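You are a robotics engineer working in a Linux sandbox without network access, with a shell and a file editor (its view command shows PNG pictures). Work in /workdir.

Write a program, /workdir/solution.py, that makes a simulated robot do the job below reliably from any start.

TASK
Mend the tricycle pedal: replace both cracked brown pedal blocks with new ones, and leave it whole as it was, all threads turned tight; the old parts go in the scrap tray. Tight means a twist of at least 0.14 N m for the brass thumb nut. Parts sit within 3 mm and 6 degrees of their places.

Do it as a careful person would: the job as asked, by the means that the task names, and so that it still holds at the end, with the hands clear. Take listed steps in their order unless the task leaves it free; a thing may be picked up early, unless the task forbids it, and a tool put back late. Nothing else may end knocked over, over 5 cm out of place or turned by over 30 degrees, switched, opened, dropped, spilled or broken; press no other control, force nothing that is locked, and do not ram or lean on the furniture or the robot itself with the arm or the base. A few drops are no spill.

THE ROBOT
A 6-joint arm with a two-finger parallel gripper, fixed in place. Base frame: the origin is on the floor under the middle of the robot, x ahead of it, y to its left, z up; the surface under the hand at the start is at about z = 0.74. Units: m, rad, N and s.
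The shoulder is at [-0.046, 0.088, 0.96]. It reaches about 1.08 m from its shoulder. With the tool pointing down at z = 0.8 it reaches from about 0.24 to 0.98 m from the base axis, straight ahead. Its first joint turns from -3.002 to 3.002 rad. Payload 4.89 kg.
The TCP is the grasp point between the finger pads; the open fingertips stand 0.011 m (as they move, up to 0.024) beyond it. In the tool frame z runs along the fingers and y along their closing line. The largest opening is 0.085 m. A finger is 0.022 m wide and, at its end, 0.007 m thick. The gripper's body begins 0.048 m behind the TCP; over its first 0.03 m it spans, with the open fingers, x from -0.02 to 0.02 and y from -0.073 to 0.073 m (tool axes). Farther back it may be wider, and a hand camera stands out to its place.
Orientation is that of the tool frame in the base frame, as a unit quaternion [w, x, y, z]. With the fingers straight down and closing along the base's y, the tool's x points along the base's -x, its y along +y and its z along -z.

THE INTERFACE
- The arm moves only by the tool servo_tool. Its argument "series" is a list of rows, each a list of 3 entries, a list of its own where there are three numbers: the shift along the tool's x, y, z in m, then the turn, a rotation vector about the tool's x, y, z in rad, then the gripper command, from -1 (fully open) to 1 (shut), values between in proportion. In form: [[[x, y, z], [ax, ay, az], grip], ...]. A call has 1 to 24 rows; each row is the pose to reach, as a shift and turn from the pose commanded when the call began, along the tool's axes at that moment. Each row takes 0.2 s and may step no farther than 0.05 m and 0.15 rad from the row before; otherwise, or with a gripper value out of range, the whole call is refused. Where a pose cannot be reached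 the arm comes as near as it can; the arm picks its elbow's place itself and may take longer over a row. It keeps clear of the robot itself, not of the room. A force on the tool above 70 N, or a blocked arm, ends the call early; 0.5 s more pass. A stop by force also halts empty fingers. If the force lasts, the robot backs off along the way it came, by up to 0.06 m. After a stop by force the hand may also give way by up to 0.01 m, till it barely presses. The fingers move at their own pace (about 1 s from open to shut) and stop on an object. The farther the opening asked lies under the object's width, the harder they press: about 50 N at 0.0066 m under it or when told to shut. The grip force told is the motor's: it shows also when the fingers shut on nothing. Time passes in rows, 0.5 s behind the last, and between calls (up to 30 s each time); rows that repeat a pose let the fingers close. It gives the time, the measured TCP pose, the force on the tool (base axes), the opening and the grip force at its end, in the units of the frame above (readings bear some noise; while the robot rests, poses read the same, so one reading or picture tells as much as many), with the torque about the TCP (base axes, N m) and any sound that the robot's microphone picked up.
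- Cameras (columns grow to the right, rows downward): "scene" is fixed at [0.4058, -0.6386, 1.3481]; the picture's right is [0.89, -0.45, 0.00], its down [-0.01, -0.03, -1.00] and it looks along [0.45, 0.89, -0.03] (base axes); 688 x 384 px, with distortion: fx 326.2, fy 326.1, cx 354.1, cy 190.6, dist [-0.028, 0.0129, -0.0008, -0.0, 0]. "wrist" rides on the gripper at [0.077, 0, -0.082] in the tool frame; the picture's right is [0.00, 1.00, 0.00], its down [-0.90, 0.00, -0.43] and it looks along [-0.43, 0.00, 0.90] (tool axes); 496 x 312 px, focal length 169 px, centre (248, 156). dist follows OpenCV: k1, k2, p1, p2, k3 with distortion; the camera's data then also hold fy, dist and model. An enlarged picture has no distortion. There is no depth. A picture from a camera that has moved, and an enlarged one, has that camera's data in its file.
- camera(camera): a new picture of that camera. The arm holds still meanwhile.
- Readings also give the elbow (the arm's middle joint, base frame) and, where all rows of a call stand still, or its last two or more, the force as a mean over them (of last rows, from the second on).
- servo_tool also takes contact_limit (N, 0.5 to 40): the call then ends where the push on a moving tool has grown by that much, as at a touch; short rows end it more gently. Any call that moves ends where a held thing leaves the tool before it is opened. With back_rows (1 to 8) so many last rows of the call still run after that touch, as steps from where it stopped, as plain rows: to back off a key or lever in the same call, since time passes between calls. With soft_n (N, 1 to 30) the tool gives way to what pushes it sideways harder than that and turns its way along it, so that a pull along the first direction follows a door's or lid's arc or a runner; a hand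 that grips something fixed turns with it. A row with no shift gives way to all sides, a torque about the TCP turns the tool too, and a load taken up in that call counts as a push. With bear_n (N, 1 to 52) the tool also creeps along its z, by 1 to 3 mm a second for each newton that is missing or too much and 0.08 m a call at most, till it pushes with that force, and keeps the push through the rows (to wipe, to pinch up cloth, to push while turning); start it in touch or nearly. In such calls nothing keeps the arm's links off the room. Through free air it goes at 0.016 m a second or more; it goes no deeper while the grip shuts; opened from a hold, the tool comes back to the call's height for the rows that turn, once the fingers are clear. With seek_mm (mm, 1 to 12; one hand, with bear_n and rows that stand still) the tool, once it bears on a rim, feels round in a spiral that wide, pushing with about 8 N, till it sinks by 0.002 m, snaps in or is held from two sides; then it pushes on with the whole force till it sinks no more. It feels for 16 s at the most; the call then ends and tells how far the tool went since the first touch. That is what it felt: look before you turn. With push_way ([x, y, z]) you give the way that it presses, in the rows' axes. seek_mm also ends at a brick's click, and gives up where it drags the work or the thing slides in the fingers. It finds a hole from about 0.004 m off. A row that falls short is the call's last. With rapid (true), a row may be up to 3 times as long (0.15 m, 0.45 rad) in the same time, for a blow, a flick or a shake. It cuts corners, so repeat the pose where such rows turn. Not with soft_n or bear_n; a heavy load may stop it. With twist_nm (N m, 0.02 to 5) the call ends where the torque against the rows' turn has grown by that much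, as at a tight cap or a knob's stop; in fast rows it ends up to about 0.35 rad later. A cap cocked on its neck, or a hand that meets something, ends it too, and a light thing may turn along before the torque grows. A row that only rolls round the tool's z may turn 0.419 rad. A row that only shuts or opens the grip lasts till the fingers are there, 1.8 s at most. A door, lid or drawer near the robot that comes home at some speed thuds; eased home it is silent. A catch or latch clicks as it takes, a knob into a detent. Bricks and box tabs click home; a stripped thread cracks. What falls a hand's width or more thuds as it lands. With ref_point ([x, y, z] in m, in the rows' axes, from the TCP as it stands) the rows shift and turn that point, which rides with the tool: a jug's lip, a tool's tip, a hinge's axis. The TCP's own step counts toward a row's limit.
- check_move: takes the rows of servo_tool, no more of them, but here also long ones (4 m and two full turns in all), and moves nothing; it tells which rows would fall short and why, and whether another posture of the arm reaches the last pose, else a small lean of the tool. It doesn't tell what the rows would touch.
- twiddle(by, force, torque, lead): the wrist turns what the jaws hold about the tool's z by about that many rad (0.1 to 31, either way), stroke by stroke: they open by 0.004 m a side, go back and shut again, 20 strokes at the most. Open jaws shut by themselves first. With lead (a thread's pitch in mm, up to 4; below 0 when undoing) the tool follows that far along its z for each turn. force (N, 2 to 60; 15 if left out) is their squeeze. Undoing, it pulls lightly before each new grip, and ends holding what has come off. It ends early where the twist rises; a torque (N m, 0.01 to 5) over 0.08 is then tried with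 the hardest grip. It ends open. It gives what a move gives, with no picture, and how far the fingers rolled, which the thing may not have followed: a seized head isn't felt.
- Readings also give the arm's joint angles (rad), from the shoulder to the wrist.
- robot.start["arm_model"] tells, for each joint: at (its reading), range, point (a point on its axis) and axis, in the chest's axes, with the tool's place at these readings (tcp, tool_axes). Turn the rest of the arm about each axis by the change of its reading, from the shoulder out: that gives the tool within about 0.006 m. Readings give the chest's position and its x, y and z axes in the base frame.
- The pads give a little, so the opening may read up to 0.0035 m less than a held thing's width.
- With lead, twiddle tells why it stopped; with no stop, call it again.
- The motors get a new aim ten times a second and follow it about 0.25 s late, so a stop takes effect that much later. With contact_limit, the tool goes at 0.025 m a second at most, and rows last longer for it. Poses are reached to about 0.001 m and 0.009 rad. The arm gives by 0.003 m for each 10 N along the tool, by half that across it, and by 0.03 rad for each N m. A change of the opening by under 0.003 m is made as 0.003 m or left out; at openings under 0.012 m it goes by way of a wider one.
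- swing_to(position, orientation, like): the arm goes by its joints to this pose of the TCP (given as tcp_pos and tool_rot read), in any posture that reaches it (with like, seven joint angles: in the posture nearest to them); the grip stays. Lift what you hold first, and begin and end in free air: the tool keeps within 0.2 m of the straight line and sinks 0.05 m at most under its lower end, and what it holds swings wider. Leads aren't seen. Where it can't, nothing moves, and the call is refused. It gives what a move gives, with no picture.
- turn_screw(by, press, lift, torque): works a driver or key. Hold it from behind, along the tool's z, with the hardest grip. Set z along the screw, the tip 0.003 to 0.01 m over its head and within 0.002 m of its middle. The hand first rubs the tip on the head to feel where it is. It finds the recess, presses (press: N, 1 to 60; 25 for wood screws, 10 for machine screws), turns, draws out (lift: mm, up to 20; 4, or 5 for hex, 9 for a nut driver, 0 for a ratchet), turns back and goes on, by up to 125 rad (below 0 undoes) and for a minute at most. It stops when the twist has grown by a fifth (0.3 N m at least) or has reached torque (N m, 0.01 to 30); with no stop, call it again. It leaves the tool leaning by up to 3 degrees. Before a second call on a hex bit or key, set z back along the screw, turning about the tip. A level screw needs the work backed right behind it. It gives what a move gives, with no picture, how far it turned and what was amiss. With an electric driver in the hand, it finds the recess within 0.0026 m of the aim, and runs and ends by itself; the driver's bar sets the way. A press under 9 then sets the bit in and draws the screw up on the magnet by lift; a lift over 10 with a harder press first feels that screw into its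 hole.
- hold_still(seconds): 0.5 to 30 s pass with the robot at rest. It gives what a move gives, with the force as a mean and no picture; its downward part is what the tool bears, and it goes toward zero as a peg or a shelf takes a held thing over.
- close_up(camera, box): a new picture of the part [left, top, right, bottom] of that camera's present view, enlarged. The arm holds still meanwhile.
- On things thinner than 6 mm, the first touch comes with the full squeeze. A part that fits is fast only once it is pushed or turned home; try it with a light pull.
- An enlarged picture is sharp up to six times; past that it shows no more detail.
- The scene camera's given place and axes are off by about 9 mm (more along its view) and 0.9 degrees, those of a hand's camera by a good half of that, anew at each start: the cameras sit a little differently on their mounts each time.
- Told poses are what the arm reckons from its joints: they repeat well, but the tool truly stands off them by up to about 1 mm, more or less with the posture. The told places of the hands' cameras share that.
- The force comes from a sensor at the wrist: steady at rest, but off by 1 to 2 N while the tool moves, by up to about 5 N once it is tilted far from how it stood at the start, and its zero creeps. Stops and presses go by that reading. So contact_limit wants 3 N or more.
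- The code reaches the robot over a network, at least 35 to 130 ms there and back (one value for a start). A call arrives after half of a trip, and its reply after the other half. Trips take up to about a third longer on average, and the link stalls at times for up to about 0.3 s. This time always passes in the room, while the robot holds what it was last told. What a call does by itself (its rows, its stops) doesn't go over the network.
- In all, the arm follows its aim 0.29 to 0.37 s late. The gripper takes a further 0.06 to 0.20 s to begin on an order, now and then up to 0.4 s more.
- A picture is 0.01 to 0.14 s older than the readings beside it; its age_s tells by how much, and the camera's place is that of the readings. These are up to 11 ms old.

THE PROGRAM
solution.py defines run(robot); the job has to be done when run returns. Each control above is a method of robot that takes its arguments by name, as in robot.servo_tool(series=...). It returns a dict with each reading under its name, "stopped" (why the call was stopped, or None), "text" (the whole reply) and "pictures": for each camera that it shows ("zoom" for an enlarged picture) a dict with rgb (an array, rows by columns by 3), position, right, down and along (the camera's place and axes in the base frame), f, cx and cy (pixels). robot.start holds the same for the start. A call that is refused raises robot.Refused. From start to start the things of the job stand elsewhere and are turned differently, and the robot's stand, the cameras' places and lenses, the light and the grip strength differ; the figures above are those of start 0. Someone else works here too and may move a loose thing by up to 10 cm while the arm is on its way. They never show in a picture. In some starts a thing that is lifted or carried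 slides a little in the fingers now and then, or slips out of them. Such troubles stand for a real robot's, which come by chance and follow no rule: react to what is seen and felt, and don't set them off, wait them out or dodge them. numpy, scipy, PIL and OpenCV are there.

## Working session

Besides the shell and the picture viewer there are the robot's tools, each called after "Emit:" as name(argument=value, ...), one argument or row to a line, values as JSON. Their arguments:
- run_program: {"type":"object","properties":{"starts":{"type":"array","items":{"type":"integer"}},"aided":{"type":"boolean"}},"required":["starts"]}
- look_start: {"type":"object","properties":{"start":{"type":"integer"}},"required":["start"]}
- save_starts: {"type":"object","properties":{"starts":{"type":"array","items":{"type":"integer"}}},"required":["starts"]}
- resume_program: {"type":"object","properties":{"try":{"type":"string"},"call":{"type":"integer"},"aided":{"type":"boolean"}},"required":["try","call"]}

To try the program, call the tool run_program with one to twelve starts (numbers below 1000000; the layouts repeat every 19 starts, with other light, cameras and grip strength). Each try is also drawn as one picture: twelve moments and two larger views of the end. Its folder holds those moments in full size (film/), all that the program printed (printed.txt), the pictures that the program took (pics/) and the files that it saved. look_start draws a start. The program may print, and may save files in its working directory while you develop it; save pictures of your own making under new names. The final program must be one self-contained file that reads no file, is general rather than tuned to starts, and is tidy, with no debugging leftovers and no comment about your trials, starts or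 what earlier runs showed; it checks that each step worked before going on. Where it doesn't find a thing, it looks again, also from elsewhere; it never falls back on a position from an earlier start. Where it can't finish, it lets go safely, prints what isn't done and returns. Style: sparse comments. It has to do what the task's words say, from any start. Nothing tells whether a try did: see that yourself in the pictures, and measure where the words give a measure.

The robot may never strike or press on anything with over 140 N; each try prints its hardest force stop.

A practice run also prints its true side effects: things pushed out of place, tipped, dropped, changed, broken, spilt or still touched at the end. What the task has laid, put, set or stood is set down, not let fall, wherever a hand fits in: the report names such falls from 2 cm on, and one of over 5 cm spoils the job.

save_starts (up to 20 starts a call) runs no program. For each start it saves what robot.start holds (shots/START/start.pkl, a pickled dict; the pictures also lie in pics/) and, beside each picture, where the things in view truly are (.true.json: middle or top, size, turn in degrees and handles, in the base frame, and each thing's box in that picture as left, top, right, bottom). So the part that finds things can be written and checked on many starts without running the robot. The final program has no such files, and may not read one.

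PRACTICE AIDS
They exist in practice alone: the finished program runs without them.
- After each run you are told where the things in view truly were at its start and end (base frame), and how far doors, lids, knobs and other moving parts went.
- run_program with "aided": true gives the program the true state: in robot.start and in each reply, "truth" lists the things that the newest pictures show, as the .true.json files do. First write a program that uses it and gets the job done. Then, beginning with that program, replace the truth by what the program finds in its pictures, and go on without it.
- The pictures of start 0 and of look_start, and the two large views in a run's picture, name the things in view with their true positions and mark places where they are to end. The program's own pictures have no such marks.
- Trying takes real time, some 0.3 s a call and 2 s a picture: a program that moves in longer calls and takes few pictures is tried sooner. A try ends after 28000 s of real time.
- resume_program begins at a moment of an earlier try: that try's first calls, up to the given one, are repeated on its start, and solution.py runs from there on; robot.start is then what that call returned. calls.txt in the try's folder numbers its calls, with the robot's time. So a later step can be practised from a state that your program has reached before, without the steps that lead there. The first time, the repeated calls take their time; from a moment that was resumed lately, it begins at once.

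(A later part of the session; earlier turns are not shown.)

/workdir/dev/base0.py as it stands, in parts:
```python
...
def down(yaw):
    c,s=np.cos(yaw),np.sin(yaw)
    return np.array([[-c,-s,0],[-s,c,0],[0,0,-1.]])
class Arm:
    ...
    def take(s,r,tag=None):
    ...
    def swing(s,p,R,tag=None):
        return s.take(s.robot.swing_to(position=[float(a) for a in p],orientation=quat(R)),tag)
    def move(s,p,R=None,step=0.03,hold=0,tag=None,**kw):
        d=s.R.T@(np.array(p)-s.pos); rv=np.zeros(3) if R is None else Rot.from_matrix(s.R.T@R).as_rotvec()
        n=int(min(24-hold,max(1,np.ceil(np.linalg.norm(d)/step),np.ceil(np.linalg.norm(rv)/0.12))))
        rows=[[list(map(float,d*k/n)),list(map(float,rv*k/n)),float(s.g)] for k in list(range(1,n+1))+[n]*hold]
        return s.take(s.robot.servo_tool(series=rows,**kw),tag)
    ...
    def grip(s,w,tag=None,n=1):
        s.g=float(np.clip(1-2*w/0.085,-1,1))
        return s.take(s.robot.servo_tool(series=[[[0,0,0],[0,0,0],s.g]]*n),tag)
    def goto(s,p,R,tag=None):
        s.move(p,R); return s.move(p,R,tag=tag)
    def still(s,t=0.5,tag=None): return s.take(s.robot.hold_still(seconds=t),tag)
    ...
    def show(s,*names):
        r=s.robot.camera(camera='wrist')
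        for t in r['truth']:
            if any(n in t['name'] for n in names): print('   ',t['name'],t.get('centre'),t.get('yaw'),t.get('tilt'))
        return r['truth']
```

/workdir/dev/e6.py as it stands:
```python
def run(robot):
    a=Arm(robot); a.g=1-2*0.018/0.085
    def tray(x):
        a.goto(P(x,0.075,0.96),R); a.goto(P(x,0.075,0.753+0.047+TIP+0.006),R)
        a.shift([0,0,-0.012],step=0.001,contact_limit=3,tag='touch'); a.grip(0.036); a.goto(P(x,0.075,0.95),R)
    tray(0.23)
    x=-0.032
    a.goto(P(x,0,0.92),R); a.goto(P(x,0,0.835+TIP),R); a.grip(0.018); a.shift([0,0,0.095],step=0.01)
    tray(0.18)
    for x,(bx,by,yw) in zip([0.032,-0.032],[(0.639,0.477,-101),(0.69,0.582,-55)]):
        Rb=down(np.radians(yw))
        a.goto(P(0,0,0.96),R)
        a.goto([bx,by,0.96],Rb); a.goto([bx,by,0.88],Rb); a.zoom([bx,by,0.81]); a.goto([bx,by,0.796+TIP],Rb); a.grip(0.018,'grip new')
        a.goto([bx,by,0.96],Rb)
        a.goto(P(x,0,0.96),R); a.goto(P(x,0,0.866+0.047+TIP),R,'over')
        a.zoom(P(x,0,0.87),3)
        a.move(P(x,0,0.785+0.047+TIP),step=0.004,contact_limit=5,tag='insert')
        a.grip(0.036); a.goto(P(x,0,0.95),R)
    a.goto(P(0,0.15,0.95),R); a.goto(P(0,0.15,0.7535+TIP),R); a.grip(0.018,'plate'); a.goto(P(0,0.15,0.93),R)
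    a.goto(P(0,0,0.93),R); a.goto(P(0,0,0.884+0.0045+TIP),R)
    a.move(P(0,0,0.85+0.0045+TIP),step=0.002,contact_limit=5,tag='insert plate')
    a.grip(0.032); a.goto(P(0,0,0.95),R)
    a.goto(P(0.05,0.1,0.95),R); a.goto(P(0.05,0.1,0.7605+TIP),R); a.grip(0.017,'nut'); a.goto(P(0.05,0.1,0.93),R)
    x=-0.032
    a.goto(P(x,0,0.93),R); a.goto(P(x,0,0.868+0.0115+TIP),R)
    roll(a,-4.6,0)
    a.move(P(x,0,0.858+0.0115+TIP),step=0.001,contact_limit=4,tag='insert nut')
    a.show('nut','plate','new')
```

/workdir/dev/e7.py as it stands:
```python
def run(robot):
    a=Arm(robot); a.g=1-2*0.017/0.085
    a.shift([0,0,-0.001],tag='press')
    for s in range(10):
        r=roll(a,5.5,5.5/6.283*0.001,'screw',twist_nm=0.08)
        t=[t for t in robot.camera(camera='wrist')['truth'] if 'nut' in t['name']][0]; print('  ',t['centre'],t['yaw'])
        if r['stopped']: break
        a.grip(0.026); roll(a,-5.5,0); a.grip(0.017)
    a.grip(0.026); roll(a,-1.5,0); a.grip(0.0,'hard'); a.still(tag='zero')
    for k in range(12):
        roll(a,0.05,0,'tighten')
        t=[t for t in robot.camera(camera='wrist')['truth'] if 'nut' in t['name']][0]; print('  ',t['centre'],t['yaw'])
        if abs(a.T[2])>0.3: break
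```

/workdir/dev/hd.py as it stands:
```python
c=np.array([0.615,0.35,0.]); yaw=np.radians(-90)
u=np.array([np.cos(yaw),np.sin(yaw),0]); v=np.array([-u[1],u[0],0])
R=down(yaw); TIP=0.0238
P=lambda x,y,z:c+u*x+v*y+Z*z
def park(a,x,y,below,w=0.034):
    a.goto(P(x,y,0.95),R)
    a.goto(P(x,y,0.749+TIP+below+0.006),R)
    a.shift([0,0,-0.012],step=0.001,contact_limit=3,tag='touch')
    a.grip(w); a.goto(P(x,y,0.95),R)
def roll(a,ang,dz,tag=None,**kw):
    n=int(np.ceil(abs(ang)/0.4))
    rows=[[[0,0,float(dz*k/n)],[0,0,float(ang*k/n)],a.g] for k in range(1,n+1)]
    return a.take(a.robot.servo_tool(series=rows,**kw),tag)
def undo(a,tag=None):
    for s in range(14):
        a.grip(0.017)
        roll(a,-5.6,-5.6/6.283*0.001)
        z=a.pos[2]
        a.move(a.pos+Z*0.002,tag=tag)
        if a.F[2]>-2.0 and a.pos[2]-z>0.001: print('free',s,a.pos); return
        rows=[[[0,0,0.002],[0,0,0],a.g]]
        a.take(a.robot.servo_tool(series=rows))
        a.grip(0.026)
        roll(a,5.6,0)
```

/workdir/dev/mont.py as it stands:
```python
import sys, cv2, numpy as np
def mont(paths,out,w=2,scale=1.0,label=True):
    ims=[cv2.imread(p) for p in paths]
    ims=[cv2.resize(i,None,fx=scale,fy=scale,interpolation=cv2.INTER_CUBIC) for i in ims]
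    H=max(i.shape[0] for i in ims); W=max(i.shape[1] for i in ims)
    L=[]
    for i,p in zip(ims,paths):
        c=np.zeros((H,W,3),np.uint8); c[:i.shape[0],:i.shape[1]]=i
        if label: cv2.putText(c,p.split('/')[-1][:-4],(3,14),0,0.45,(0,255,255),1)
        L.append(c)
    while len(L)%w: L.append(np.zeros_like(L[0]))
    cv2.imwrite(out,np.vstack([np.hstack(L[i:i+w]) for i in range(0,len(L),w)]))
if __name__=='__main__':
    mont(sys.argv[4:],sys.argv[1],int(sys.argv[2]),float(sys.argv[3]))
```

View /workdir/runs/011_start4/film.png

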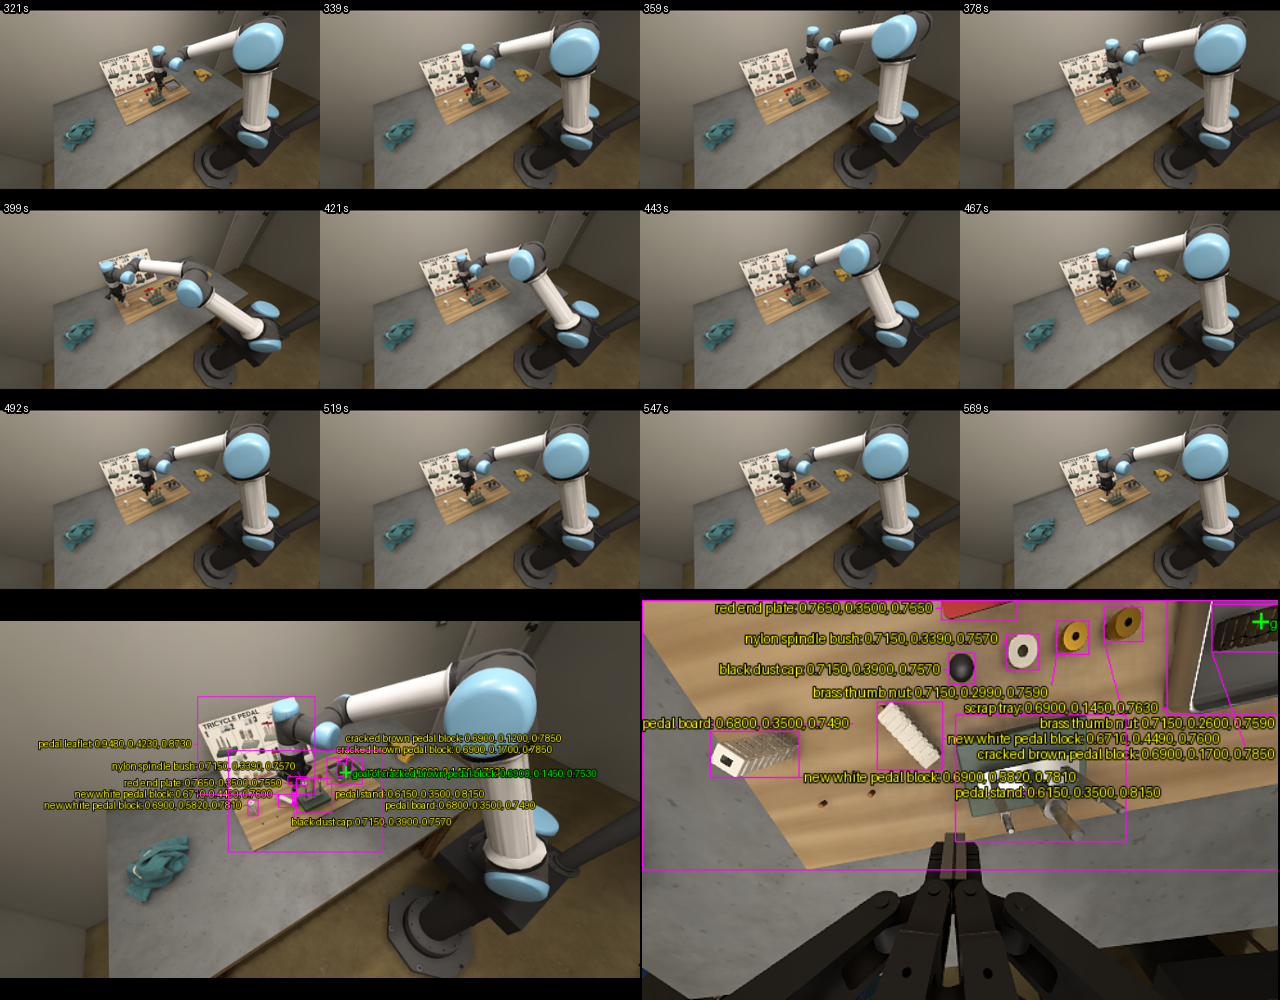

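```bash
cd /workdir; sed 's/^def run/def run6/' dev/e6.py | sed "s/,tag='[a-z ]*')/)/; s/,'grip new')/)/; s/,R,'over')/,R)/" > dev/t.py; sed 's/^def run(robot):/def run7(robot,a):/; /a=Arm(robot)/d' dev/e7.py >> dev/t.py; sed -i "s/    a.show('nut','plate','new')/    return a/" dev/t.py; cat >> dev/t.py <<'E'
def run(robot):
    a=run6(robot)
    if a.width>0.018: run7(robot,a)
E
cat dev/base0.py dev/hd.py dev/t.py > solution.py
```

```text
(no output)
```

Emit:
resume_program(
  try="runs/009_start4",
  call=217,
  aided=true,
)

```text
start 4: the program ran to its end; ended at 531 s after 147 calls; force stops 0; side effects: pedal nut is still touched; picture: runs/012_start4/film.png
truly, at the start (base frame, m): new white pedal block middle [0.69, 0.582, 0.781], turned 125.0 degrees; new white pedal block middle [0.639, 0.477, 0.781], turned -11.0 degrees; red end plate middle [0.615, 0.35, 0.858], turned -90.0 degrees; nylon spindle bush middle [0.615, 0.35, 0.863], turned -90.0 degrees; brass thumb nut middle [0.615, 0.382, 0.865], turned -90.0 degrees; brass thumb nut middle [0.615, 0.318, 0.865], turned -90.0 degrees; black dust cap middle [0.615, 0.35, 0.88], turned -90.0 degrees; cracked brown pedal block middle [0.615, 0.382, 0.82], turned -90.0 degrees; cracked brown pedal block middle [0.615, 0.318, 0.82], turned -90.0 degrees; scrap tray top [0.69, 0.145, 0.753], turned -90.0 degrees; pedal stand middle [0.615, 0.35, 0.815], turned -90.0 degrees; scrap tray middle [0.69, 0.145, 0.763], turned -90.0 degrees; pedal board middle [0.68, 0.35, 0.749], turned -90.0 degrees
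truly, at the end (base frame, m): new white pedal block middle [0.615, 0.382, 0.82], turned 89.0 degrees; new white pedal block middle [0.615, 0.318, 0.82], turned 0.0 degrees; red end plate middle [0.615, 0.351, 0.858], turned -90.0 degrees; nylon spindle bush middle [0.715, 0.339, 0.757], turned -90.0 degrees; brass thumb nut middle [0.615, 0.382, 0.865], turned -53.0 degrees; brass thumb nut middle [0.715, 0.26, 0.759], turned 78.0 degrees; black dust cap middle [0.715, 0.39, 0.757], turned -90.0 degrees; cracked brown pedal block middle [0.689, 0.169, 0.785], turned -90.0 degrees; cracked brown pedal block middle [0.689, 0.12, 0.785], turned -90.0 degrees; scrap tray top [0.69, 0.145, 0.753], turned -90.0 degrees; pedal stand middle [0.615, 0.35, 0.815], turned -90.0 degrees; pedal board middle [0.68, 0.35, 0.749], turned -90.0 degrees; scrap tray middle [0.69, 0.145, 0.763], turned -90.0 degrees; pedal leaflet middle [0.948, 0.423, 0.873], turned -89.0 degrees
.6152 0.3823 0.8944] F [-0.1 -0.3  2.8] T [0.03 0.04 0.01] w 0.0193 19.2 j6 -2.63 []
screw t 456.9 [0.6147 0.3825 0.8936] F [1.7 2.4 2.1] T [ 0.02 -0.01  0.02] w 0.0193 19.0 j6 2.869 []
   [0.615, 0.382, 0.869] 25.0
screw t 466.4 [0.6147 0.3824 0.892 ] F [ 0.3 -0.4  0.5] T [0.02 0.   0.01] w 0.0199 19.0 j6 2.871 []
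   [0.615, 0.382, 0.868] 70.0
screw t 476.9 [0.6146 0.3823 0.8913] F [ 0.4 -0.7 -0.1] T [0.04 0.04 0.02] w 0.0193 19.3 j6 2.868 []
   [0.615, 0.382, 0.868] 114.0
screw t 487.9 [0.6145 0.3823 0.8907] F [-0.2 -0.1  2.8] T [0.   0.02 0.02] w 0.0199 19.4 j6 2.871 []
   [0.615, 0.382, 0.867] 160.0
screw t 497.2 [0.6147 0.3826 0.8892] F [ 0.3 -0.1  0.2] T [-0.01  0.01  0.01] w 0.0193 19.1 j6 2.871 []
   [0.615, 0.382, 0.866] -156.0
screw t 507.2 [0.6149 0.3824 0.8885] F [ 0.2 -0.5  0. ] T [0.05 0.04 0.02] w 0.0199 19.6 j6 2.868 []
   [0.615, 0.382, 0.865] -110.0
screw t 517.0 [0.6146 0.3826 0.8877] F [-0.5 -0.1  0.1] T [ 0.06 -0.03 -0.11] w 0.0193 19.0 j6 2.204 ['stopped in row 14: the torque grew by the amount asked; the ']
   [0.615, 0.382, 0.865] -29.0
hard t 521.2 [0.6145 0.3822 0.8877] F [-0.1 -2.  -0.1] T [-0.15 -0.02  0.02] w 0.0196 51.8 j6 0.682 []
zero t 522.3 [0.6145 0.3823 0.8877] F [-0.5 -2.3  0.6] T [-0.12 -0.01  0.02] w 0.0196 51.8 j6 0.682 []
tighten t 523.2 [0.6145 0.3823 0.8877] F [-0.2 -0.9  0.2] T [0.09 0.03 0.11] w 0.0196 51.3 j6 0.73 []
   [0.615, 0.382, 0.865] -31.0
tighten t 524.2 [0.6145 0.3823 0.8877] F [ 0.3  0.  -0.2] T [-0.03  0.02  0.13] w 0.0196 52.1 j6 0.777 []
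   [0.615, 0.382, 0.865] -34.0
tighten t 525.1 [0.6145 0.3823 0.8877] F [-0.2 -0.3  0.1] T [ 0.02 -0.02  0.15] w 0.0196 51.7 j6 0.826 []
   [0.615, 0.382, 0.865] -37.0
tighten t 526.1 [0.6145 0.3823 0.8877] F [ 0.  -0.2 -0.1] T [0.02 0.01 0.17] w 0.0196 51.6 j6 0.876 []
   [0.615, 0.382, 0.865] -40.0
tighten t 527.1 [0.6145 0.3822 0.8877] F [0.  0.2 0.1] T [-0.03 -0.08  0.19] w 0.0196 51.8 j6 0.927 []
   [0.615, 0.382, 0.865] -42.0
tighten t 528.0 [0.6145 0.3823 0.8877] F [ 0.1 -0.7  0. ] T [ 0.12 -0.01  0.2 ] w 0.0196 51.8 j6 0.974 []
   [0.615, 0.382, 0.865] -45.0
tighten t 529.0 [0.6145 0.3823 0.8877] F [ 0.1 -1.1  0.7] T [0.14 0.06 0.21] w 0.0196 51.8 j6 1.023 []
   [0.615, 0.382, 0.865] -48.0
tighten t 530.0 [0.6145 0.3823 0.8877] F [-0.7 -1.2  2. ] T [0.07 0.09 0.18] w 0.0196 51.7 j6 1.072 []
   [0.615, 0.382, 0.865] -51.0
tighten t 530.9 [0.6145 0.3823 0.8877] F [-0.3 -0.8  0. ] T [ 0.15 -0.07  0.31] w 0.0196 52.2 j6 1.117 []
   [0.615, 0.382, 0.865] -53.0
```

```bash
cd /workdir; cat > dev/e8.py <<'E'
def run(robot):
    a=Arm(robot); a.g=1.
    out=[]
    for k in range(10):
        r=roll(a,0.08,0)
        T=[a.T[2]]+[a.still()['ft_torque'][2] for _ in range(2)]
        t=[t for t in robot.camera(camera='wrist')['truth'] if 'nut' in t['name'] or 'stand' in t['name']]
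        print(r['joint angles'][6],np.array(T),[x['yaw'] for x in t],r.get('heard'))
    a.grip(0.03); a.goto(a.pos+Z*0.05,a.R); a.goto(P(0,0,0.95),R)
    a.goto(P(0.01,0.1,0.95),R); a.grip(0.036); a.goto(P(0.01,0.1,0.7595+TIP),R); a.grip(0.02); a.goto(P(0.01,0.1,0.93),R)
    a.goto(P(0,0,0.93),R); a.goto(P(0,0,0.884+0.0105+TIP),R)
    a.move(P(0,0,0.853+0.0105+TIP),step=0.002,contact_limit=5,tag='bush')
    a.grip(0.034); a.goto(P(0,0,0.95),R)
    a.goto(P(-0.04,0.1,0.95),R); a.goto(P(-0.04,0.1,0.753+TIP),R); a.grip(0.018); a.goto(P(-0.04,0.1,0.93),R)
    a.goto(P(0,0,0.93),R); a.goto(P(0,0,0.884+0.004+TIP),R)
    a.move(P(0,0,0.870+0.004+TIP),step=0.001,contact_limit=4,tag='cap')
    for k in range(7):
        a.take(robot.servo_tool(series=[[[0,0,0.001],[0,0,0],a.g]]),'push')
    a.show('cap','bush')
E
cat dev/base0.py dev/hd.py dev/e8.py > solution.py; tail -1 runs/012_start4/calls.txt
```

```text
364 531.0 s camera
```

Emit:
resume_program(
  try="runs/012_start4",
  call=363,
  aided=true,
)

```text
start 4: the program ran to its end; ended at 617 s after 81 calls; force stops 1, the hardest at 70 N; side effects: pedal cap is still touched; picture: runs/013_start4/film.png
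truly, at the start (base frame, m): new white pedal block middle [0.69, 0.582, 0.781], turned 125.0 degrees; new white pedal block middle [0.639, 0.477, 0.781], turned -11.0 degrees; red end plate middle [0.615, 0.35, 0.858], turned -90.0 degrees; nylon spindle bush middle [0.615, 0.35, 0.863], turned -90.0 degrees; brass thumb nut middle [0.615, 0.382, 0.865], turned -90.0 degrees; brass thumb nut middle [0.615, 0.318, 0.865], turned -90.0 degrees; black dust cap middle [0.615, 0.35, 0.88], turned -90.0 degrees; cracked brown pedal block middle [0.615, 0.382, 0.82], turned -90.0 degrees; cracked brown pedal block middle [0.615, 0.318, 0.82], turned -90.0 degrees; scrap tray top [0.69, 0.145, 0.753], turned -90.0 degrees; pedal stand middle [0.615, 0.35, 0.815], turned -90.0 degrees; scrap tray middle [0.69, 0.145, 0.763], turned -90.0 degrees; pedal board middle [0.68, 0.35, 0.749], turned -90.0 degrees
truly, at the end (base frame, m): new white pedal block middle [0.615, 0.382, 0.82], turned 93.0 degrees; new white pedal block middle [0.615, 0.318, 0.82], turned 0.0 degrees; red end plate middle [0.616, 0.35, 0.858], turned -90.0 degrees; nylon spindle bush middle [0.615, 0.35, 0.863], turned -90.0 degrees; brass thumb nut middle [0.615, 0.382, 0.865], turned -139.0 degrees; brass thumb nut middle [0.715, 0.26, 0.759], turned 78.0 degrees; black dust cap middle [0.615, 0.35, 0.88], turned -90.0 degrees; cracked brown pedal block middle [0.689, 0.169, 0.785], turned -90.0 degrees; cracked brown pedal block middle [0.689, 0.12, 0.785], turned -90.0 degrees; scrap tray top [0.69, 0.145, 0.753], turned -90.0 degrees; pedal stand middle [0.615, 0.35, 0.815], turned -90.0 degrees; pedal board middle [0.68, 0.35, 0.749], turned -90.0 degrees; scrap tray middle [0.69, 0.145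, 0.763], turned -90.0 degrees; pedal leaflet middle [0.948, 0.423, 0.873], turned -89.0 degrees
1.904 [0.02 0.01 0.01] [-97.0, 78.0, -90.0] None
1.984 [0.01 0.   0.01] [-102.0, 78.0, -90.0] None
2.065 [ 0.01 -0.01  0.01] [-107.0, 78.0, -90.0] None
2.143 [ 0.    0.   -0.01] [-112.0, 78.0, -90.0] None
2.227 [ 0.02 -0.01  0.01] [-116.0, 78.0, -90.0] None
2.304 [0.01 0.02 0.01] [-121.0, 78.0, -90.0] None
2.384 [0.01 0.02 0.02] [-126.0, 78.0, -90.0] None
2.461 [0. 0. 0.] [-130.0, 78.0, -90.0] None
2.545 [ 0.02 -0.01  0.01] [-135.0, 78.0, -90.0] None
2.621 [0.01 0.02 0.01] [-139.0, 78.0, -90.0] None
bush t 589.2 [0.615  0.3503 0.8892] F [-0.9  0.   4.5] T [-0.03  0.03 -0.01] w 0.0227 19.6 j6 1.932 ['stops so far: 1, the hardest at 70 N']
cap t 610.7 [0.6153 0.3501 0.9018] F [ 0.1 -0.3  1.2] T [0.04 0.02 0.  ] w 0.0221 24.4 j6 1.922 ['stops so far: 1, the hardest at 70 N', 'stopped in row 14: the force on the tool changed by as much ']
push t 611.6 [0.6153 0.3501 0.9018] F [ 0.  -0.5  3.1] T [ 0.05  0.02 -0.01] w 0.0221 24.2 j6 1.922 ['stops so far: 1, the hardest at 70 N']
push t 612.6 [0.6153 0.3501 0.9017] F [-0.5 -0.5  5.2] T [0.03 0.03 0.  ] w 0.0221 23.9 j6 1.922 ['stops so far: 1, the hardest at 70 N']
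push t 613.5 [0.6153 0.3501 0.9016] F [-0.8 -0.7  7. ] T [0.03 0.06 0.  ] w 0.0221 24.6 j6 1.922 ['stops so far: 1, the hardest at 70 N']
push t 614.4 [0.6153 0.3501 0.9016] F [-1.3 -1.1  9.3] T [0.05 0.06 0.01] w 0.0221 24.4 j6 1.922 ['stops so far: 1, the hardest at 70 N']
push t 615.3 [0.615  0.35   0.9005] F [-3.3 -1.7 10.6] T [ 0.    0.07 -0.01] w 0.0221 24.8 j6 1.922 ['heard: snap', 'stops so far: 1, the hardest at 70 N']
push t 616.2 [0.6149 0.35   0.9005] F [-2.  -1.2 11.8] T [ 0.03  0.1  -0.01] w 0.0221 23.8 j6 1.922 ['stops so far: 1, the hardest at 70 N']
push t 617.1 [0.6149 0.3499 0.9005] F [-2.8 -1.3 13.8] T [0.01 0.05 0.  ] w 0.0221 25.0 j6 1.922 ['stops so far: 1, the hardest at 70 N']
    nylon spindle bush [0.615, 0.35, 0.863] -90.0 0
    black dust cap [0.615, 0.35, 0.88] -90.0 0
```

```bash
cd /workdir; paste <(head -363 runs/012_start4/calls.txt) <(head -363 runs/013_start4/calls.txt) | awk '{d=$6-$2; if ((d-p)^2>0.04) print $0, d; p=d}' | head -20; grep -v 'servo_tool$' runs/013_start4/calls.txt | grep -v -e camera -e hold_still -e close_up | head
```

```text
257 381.1 s servo_tool	257 384.1 s servo_tool 3
268 393.7 s servo_tool	268 397.7 s servo_tool 4
270 396.8 s servo_tool	270 400.1 s servo_tool 3.3
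278 406.4 s servo_tool	278 409.4 s servo_tool 3
279 407.5 s servo_tool	279 410.9 s servo_tool 3.4
284 414.3 s servo_tool	284 417.4 s servo_tool 3.1
301 439.6 s servo_tool	301 442.0 s servo_tool 2.4
309 452.5 s servo_tool	309 454.3 s servo_tool 1.8
313 458.3 s servo_tool	313 459.9 s servo_tool 1.6
315 462.9 s servo_tool	315 464.7 s servo_tool 1.8
316 466.4 s servo_tool	316 469.0 s servo_tool 2.6
318 468.0 s servo_tool	318 470.4 s servo_tool 2.4
320 473.0 s servo_tool	320 475.0 s servo_tool 2
326 487.9 s servo_tool	326 489.1 s servo_tool 1.2
328 489.1 s servo_tool	328 490.5 s servo_tool 1.4
330 493.7 s servo_tool	330 495.5 s servo_tool 1.8
333 499.1 s servo_tool	333 500.4 s servo_tool 1.3
338 508.6 s servo_tool	338 510.4 s servo_tool 1.8
341 517.0 s servo_tool	341 519.7 s servo_tool 2.7
1 2.8 s swing_to
```

```bash
cd /workdir; python3 - <<'E'
import pickle, numpy as np
from scipy.spatial.transform import Rotation as Rot
np.set_printoptions(precision=4,suppress=True,linewidth=160)
for s in range(19):
    d=pickle.load(open(f'shots/{s}/start.pkl','rb'))
    w,x,y,z=d['tool_rot']; R=Rot.from_quat([x,y,z,w]).as_matrix(); p=d['pictures']['wrist']
    print(s,R.T@(p['position']-d['tcp_pos']),R.T@p['along'],R.T@p['right'],p['f'],p['cx'],p['cy'], p['rgb'].reshape(-1,3).mean(0).round())
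E
cat > dev/e9.py <<'E'
import os
def run(robot):
    a=Arm(robot)
    things=robot.start['truth']
    cap=[t for t in things if t['name']=='black dust cap'][0]
    c=np.array(cap['centre'])*[1,1,0]; yaw=np.radians(cap['yaw'])
    u=np.array([np.cos(yaw),np.sin(yaw),0]); v=np.array([-u[1],u[0],0])
    P=lambda x,y,z:c+u*x+v*y+Z*z
    w=robot.start['pictures']['wrist']; cam=a.R.T@(w['position']-a.pos); CR=a.R.T@np.array([w['right'],w['down'],w['along']]).T
    log=[]
    def shot(T=None,k=1):
        if T is None: r=robot.camera(camera='wrist'); p=r['pictures']['wrist']
        else:
            d=CR.T@(a.R.T@(T-a.pos)-cam); x=248+169.2*d[0]/d[2]; y=156+169.2*d[1]/d[2]; W,H=248/k,156/k
            x=np.clip(x,W,496-W); y=np.clip(y,H,312-H)
            r=robot.close_up(camera='wrist',box=[int(x-W),int(y-H),int(x+W),int(y+H)]); p=r['pictures']['zoom']
        log.append(dict(pic=p,pos=a.pos,R=a.R,width=a.width,truth=r['truth'],keys=list(r)))
    head=yaw+np.pi/2
    a.swing(P(0,0.06,1.02),down(head)); shot()
    a.swing(P(-0.15,0.0,1.0),down(head)); shot(); shot(P(-0.22,0.06,0.76),2)
    for dy,off,z,k in [(0,0.03,0.93,2.5),(1.57,0.03,0.93,2.5),(2.6,0.0,0.925,2.5),(-1.57,0.06,0.94,2.5),(-0.7,0.0,0.925,2.5)]:
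        R=down(head+dy)
        a.swing(P(0,0,z)-R[:,0]*off,R); shot(P(0,0,0.85),k)
    R=down(head)
    a.swing(P(0,0,1.0),R)
    a.swing(P(0.205,0.1,0.93),R); shot(P(0.205,0.075,0.76),2)
    for wd in (0.085,0.036,0.02):
        a.grip(wd); shot(a.pos-Z*0.01,2 if wd>0.05 else 3.5)
    pickle.dump(dict(log=log,c=c,yaw=yaw,start=robot.start),open('log.pkl','wb'))
E
cat dev/base0.py dev/e9.py > solution.py
```

```text
0 [ 0.077  -0.0006 -0.0822] [-0.4309 -0.0005  0.9024] [0.0013 1.     0.0012] 169.2 248.0 156.0 [135. 123. 105.]
1 [ 0.0773 -0.0001 -0.0821] [-0.4304 -0.0003  0.9027] [0.0004 1.     0.0005] 169.2 248.0 156.0 [102.  94.  77.]
2 [ 0.0766 -0.0004 -0.082 ] [-0.4317  0.0007  0.9021] [-0.0001  1.     -0.0009] 169.2 248.0 156.0 [109. 105.  98.]
3 [ 0.0768 -0.0002 -0.0821] [-0.4308  0.001   0.9025] [ 0.0006  1.     -0.0007] 169.2 248.0 156.0 [112.  96.  73.]
4 [ 0.0764 -0.0002 -0.0821] [-0.4303 -0.0011  0.9027] [-0.0003  1.      0.0011] 169.2 248.0 156.0 [113. 111. 101.]
5 [ 0.0765  0.     -0.0824] [-0.4282  0.0004  0.9037] [-0.0011  1.     -0.0009] 169.2 248.0 156.0 [120. 113.  97.]
6 [ 0.0774  0.0002 -0.082 ] [-0.4301  0.0002  0.9028] [0.0001 1.     0.    ] 169.2 248.0 156.0 [101.  95.  84.]
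7 [ 0.0767  0.0005 -0.0819] [-0.4291  0.0004  0.9033] [-0.0008  1.     -0.0009] 169.2 248.0 156.0 [139. 134. 113.]
8 [ 0.0765  0.0004 -0.082 ] [-0.4288 -0.0003  0.9034] [0.0006 1.     0.0006] 169.2 248.0 156.0 [123. 113.  94.]
9 [ 0.0762  0.0004 -0.0822] [-0.4301  0.0004  0.9028] [ 0.0002  1.     -0.0003] 169.2 248.0 156.0 [133. 124. 108.]
10 [ 0.0768  0.0006 -0.0823] [-0.4313  0.0013  0.9022] [ 0.0013  1.     -0.0008] 169.2 248.0 156.0 [97. 92. 79.]
11 [ 0.077  -0.0002 -0.0821] [-0.4314 -0.0006  0.9021] [-0.0016  1.     -0.0001] 169.2 248.0 156.0 [100.  88.  71.]
12 [ 0.0771  0.0003 -0.0822] [-0.4294  0.0002  0.9031] [-0.0007  1.     -0.0007] 169.2 248.0 156.0 [115. 104.  85.]
13 [ 0.0766 -0.0006 -0.0818] [-0.4303 -0.0006  0.9026] [0.0001 1.     0.0007] 169.2 248.0 156.0 [111. 100.  80.]
14 [ 0.077  -0.0002 -0.082 ] [-0.4306 -0.0007  0.9025] [0.     1.     0.0008] 169.2 248.0 156.0 [119. 113.  97.]
15 [ 0.0765  0.0001 -0.0821] [-0.4313  0.      0.9023] [0.0005 1.     0.0002] 169.2 248.0 156.0 [148. 134. 116.]
16 [ 0.0769 -0.0003 -0.0824] [-0.429  -0.0011  0.9033] [0.0009 1.     0.0016] 169.2 248.0 156.0 [103.  98.  86.]
17 [ 0.0768 -0.0007 -0.082 ] [-0.4288  0.0004  0.9034] [-0.0015  1.     -0.0012] 169.2 248.0 156.0 [147. 134. 112.]
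18 [ 0.0765 -0.0003 -0.0819] [-0.429   0.0024  0.9033] [ 0.0018  1.     -0.0018] 169.2 248.0 156.0 [148. 135. 117.]
```

Emit:
run_program(
  starts=[3,7,10,14],
  aided=true,
)

```text
start 3: the program ran to its end; ended at 28 s after 24 calls; force stops 0; side effects: none; picture: runs/014_start3/film.png
truly, at the start (base frame, m): new white pedal block middle [0.149, 0.753, 0.781], turned 18.0 degrees; new white pedal block middle [0.124, 0.962, 0.751], turned -44.0 degrees; red end plate middle [0.329, 0.682, 0.858], turned -45.0 degrees; nylon spindle bush middle [0.329, 0.682, 0.863], turned -45.0 degrees; brass thumb nut middle [0.306, 0.705, 0.865], turned -45.0 degrees; brass thumb nut middle [0.351, 0.66, 0.865], turned -45.0 degrees; black dust cap middle [0.329, 0.682, 0.88], turned -45.0 degrees; cracked brown pedal block middle [0.306, 0.705, 0.82], turned -45.0 degrees; cracked brown pedal block middle [0.351, 0.66, 0.82], turned -45.0 degrees; scrap tray top [0.527, 0.59, 0.753], turned -45.0 degrees; pedal stand middle [0.329, 0.682, 0.815], turned -45.0 degrees; scrap tray middle [0.527, 0.59, 0.763], turned -45.0 degrees; pedal board middle [0.375, 0.728, 0.749], turned -45.0 degrees
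truly, at the end (base frame, m): new white pedal block middle [0.149, 0.753, 0.781], turned 18.0 degrees; red end plate middle [0.329, 0.682, 0.858], turned -45.0 degrees; brass thumb nut middle [0.351, 0.66, 0.865], turned -45.0 degrees; cracked brown pedal block middle [0.306, 0.705, 0.82], turned -45.0 degrees; cracked brown pedal block middle [0.351, 0.66, 0.82], turned -45.0 degrees; scrap tray top [0.527, 0.59, 0.753], turned -45.0 degrees; scrap tray middle [0.527, 0.59, 0.763], turned -45.0 degrees; pedal board middle [0.375, 0.728, 0.749], turned -45.0 degrees; pedal stand middle [0.329, 0.682, 0.815], turned -45.0 degrees; pedal leaflet middle [0.558, 0.912, 0.873], turned -45.0 degrees; yellow duster middle [0.772, 0.314, 0.76], its own corners [[0.791, 0.377, 0.741], [0.873, 0.35, 0.741], [0.757, 0.335, 0.787], [0.679, 0.325, 0.741]], 21% lying open

start 7: the program ran to its end; ended at 28 s after 24 calls; force stops 0; side effects: none; picture: runs/014_start7/film.png
truly, at the start (base frame, m): new white pedal block middle [0.175, 0.868, 0.781], turned -179.0 degrees; new white pedal block middle [0.123, 0.727, 0.781], turned 173.0 degrees; red end plate middle [0.293, 0.647, 0.858], turned -45.0 degrees; nylon spindle bush middle [0.293, 0.647, 0.863], turned -45.0 degrees; brass thumb nut middle [0.271, 0.67, 0.865], turned -45.0 degrees; brass thumb nut middle [0.316, 0.624, 0.865], turned -45.0 degrees; black dust cap middle [0.293, 0.647, 0.88], turned -45.0 degrees; cracked brown pedal block middle [0.271, 0.67, 0.82], turned -45.0 degrees; cracked brown pedal block middle [0.316, 0.624, 0.82], turned -45.0 degrees; scrap tray top [0.491, 0.555, 0.753], turned -45.0 degrees
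truly, at the end (base frame, m): new white pedal block middle [0.175, 0.868, 0.781], turned -179.0 degrees; new white pedal block middle [0.123, 0.727, 0.781], turned 173.0 degrees; red end plate middle [0.293, 0.647, 0.858], turned -45.0 degrees; brass thumb nut middle [0.271, 0.67, 0.865], turned -45.0 degrees; brass thumb nut middle [0.316, 0.624, 0.865], turned -45.0 degrees; black dust cap middle [0.293, 0.647, 0.88], turned -45.0 degrees; cracked brown pedal block middle [0.271, 0.67, 0.82], turned -45.0 degrees; cracked brown pedal block middle [0.316, 0.624, 0.82], turned -45.0 degrees; scrap tray top [0.491, 0.555, 0.753], turned -45.0 degrees; scrap tray middle [0.491, 0.555, 0.763], turned -45.0 degrees; pedal board middle [0.339, 0.693, 0.749], turned -45.0 degrees; pedal stand middle [0.293, 0.647, 0.815], turned -45.0 degrees; pedal leaflet middle [0.523, 0.877, 0.873], turned -45.0 degrees; yellow duster middle [0.737, 0.279, 0.76], its own corners [[0.755, 0.341, 0.741], [0.837, 0.314, 0.741], [0.721, 0.299, 0.787], [0.644, 0.29, 0.741]], 21% lying open

start 10: the program crashed; ended at 3 s after 3 calls; force stops 0; side effects: none; picture: runs/014_start10/film.png
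truly, at the start (base frame, m): new white pedal block middle [0.744, 0.793, 0.751], turned -173.0 degrees; new white pedal block middle [0.785, 0.705, 0.781], turned 123.0 degrees; red end plate middle [0.715, 0.45, 0.858], turned -90.0 degrees; brass thumb nut middle [0.715, 0.418, 0.865], turned -90.0 degrees; black dust cap middle [0.715, 0.45, 0.88], turned -90.0 degrees; cracked brown pedal block middle [0.715, 0.482, 0.82], turned -90.0 degrees; cracked brown pedal block middle [0.715, 0.418, 0.82], turned -90.0 degrees; scrap tray top [0.79, 0.245, 0.753], turned -90.0 degrees
truly, at the end (base frame, m): new white pedal block middle [0.744, 0.793, 0.751], turned -173.0 degrees; new white pedal block middle [0.785, 0.705, 0.781], turned 123.0 degrees; red end plate middle [0.715, 0.45, 0.858], turned -90.0 degrees; brass thumb nut middle [0.715, 0.482, 0.865], turned -90.0 degrees; brass thumb nut middle [0.715, 0.418, 0.865], turned -90.0 degrees; black dust cap middle [0.715, 0.45, 0.88], turned -90.0 degrees; cracked brown pedal block middle [0.715, 0.482, 0.82], turned -90.0 degrees; cracked brown pedal block middle [0.715, 0.418, 0.82], turned -90.0 degrees; scrap tray top [0.79, 0.245, 0.753], turned -90.0 degrees; pedal stand middle [0.715, 0.45, 0.815], turned -90.0 degrees; pedal board middle [0.78, 0.45, 0.749], turned -90.0 degrees; pedal leaflet middle [1.042, 0.459, 0.873], turned -89.0 degrees; scrap tray middle [0.79, 0.245, 0.763], turned -90.0 degrees
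Traceback (most recent call last):
  File "solution.py", line 67, in run
    a.swing(P(-0.15,0.0,1.0),down(head)); shot(); shot(P(-0.22,0.06,0.76),2)
    ~~~~~~~^^^^^^^^^^^^^^^^^^^^^^^^^^^^^
  File "solution.py", line 23, in swing
    return s.take(s.robot.swing_to(position=[float(a) for a in p],orientation=quat(R)),tag)
                  ~~~~~~~~~~~~~~~~^^^^^^^^^^^^^^^^^^^^^^^^^^^^^^^^^^^^^^^^^^^^^^^^^^^^
Refused: it found no way there; nothing moved

start 14: the program ran to its end; ended at 25 s after 24 calls; force stops 0; side effects: none; picture: runs/014_start14/film.png
truly, at the start (base frame, m): new white pedal block middle [0.031, 0.923, 0.781], turned -71.0 degrees; new white pedal block middle [-0.037, 0.729, 0.751], turned -77.0 degrees; red end plate middle [0.187, 0.682, 0.858], turned -45.0 degrees; nylon spindle bush middle [0.187, 0.682, 0.863], turned -45.0 degrees; brass thumb nut middle [0.165, 0.705, 0.865], turned -45.0 degrees; brass thumb nut middle [0.21, 0.66, 0.865], turned -45.0 degrees; black dust cap middle [0.187, 0.682, 0.88], turned -45.0 degrees; cracked brown pedal block middle [0.165, 0.705, 0.82], turned -45.0 degrees; cracked brown pedal block middle [0.21, 0.66, 0.82], turned -45.0 degrees; scrap tray top [0.385, 0.59, 0.753], turned -45.0 degrees; pedal stand middle [0.187, 0.682, 0.815], turned -45.0 degrees
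truly, at the end (base frame, m): new white pedal block middle [0.031, 0.923, 0.781], turned -71.0 degrees; new white pedal block middle [-0.037, 0.729, 0.751], turned -77.0 degrees; red end plate middle [0.187, 0.682, 0.858], turned -45.0 degrees; brass thumb nut middle [0.165, 0.705, 0.865], turned -45.0 degrees; brass thumb nut middle [0.21, 0.66, 0.865], turned -45.0 degrees; black dust cap middle [0.187, 0.682, 0.88], turned -45.0 degrees; cracked brown pedal block middle [0.165, 0.705, 0.82], turned -45.0 degrees; cracked brown pedal block middle [0.21, 0.66, 0.82], turned -45.0 degrees; scrap tray top [0.385, 0.59, 0.753], turned -45.0 degrees; scrap tray middle [0.385, 0.59, 0.763], turned -45.0 degrees; pedal board middle [0.233, 0.728, 0.749], turned -45.0 degrees; pedal stand middle [0.187, 0.682, 0.815], turned -45.0 degrees; pedal leaflet middle [0.413, 0.922, 0.873], turned -45.0 degrees; yellow duster middle [0.631, 0.314, 0.76], its own corners [[0.649, 0.377, 0.741], [0.731, 0.35, 0.741], [0.615, 0.335, 0.787], [0.538, 0.325, 0.741]], 21% lying open
```

```bash
cd /workdir; ls runs/014_start7/; python3 dev/mont.py dev/m.png 4 0.9 $(ls runs/014_start7/pics/*.png | tail -12) $(ls runs/014_start3/pics/*.png | tail -12 | sed -n '1p;3p;4p;12p') $(ls runs/014_start14/pics/*.png | tail -12 | sed -n '1p;3p;7p;12p')
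```

```text
calls.txt
film
film.png
log.pkl
pics
printed.txt
solution.py
```

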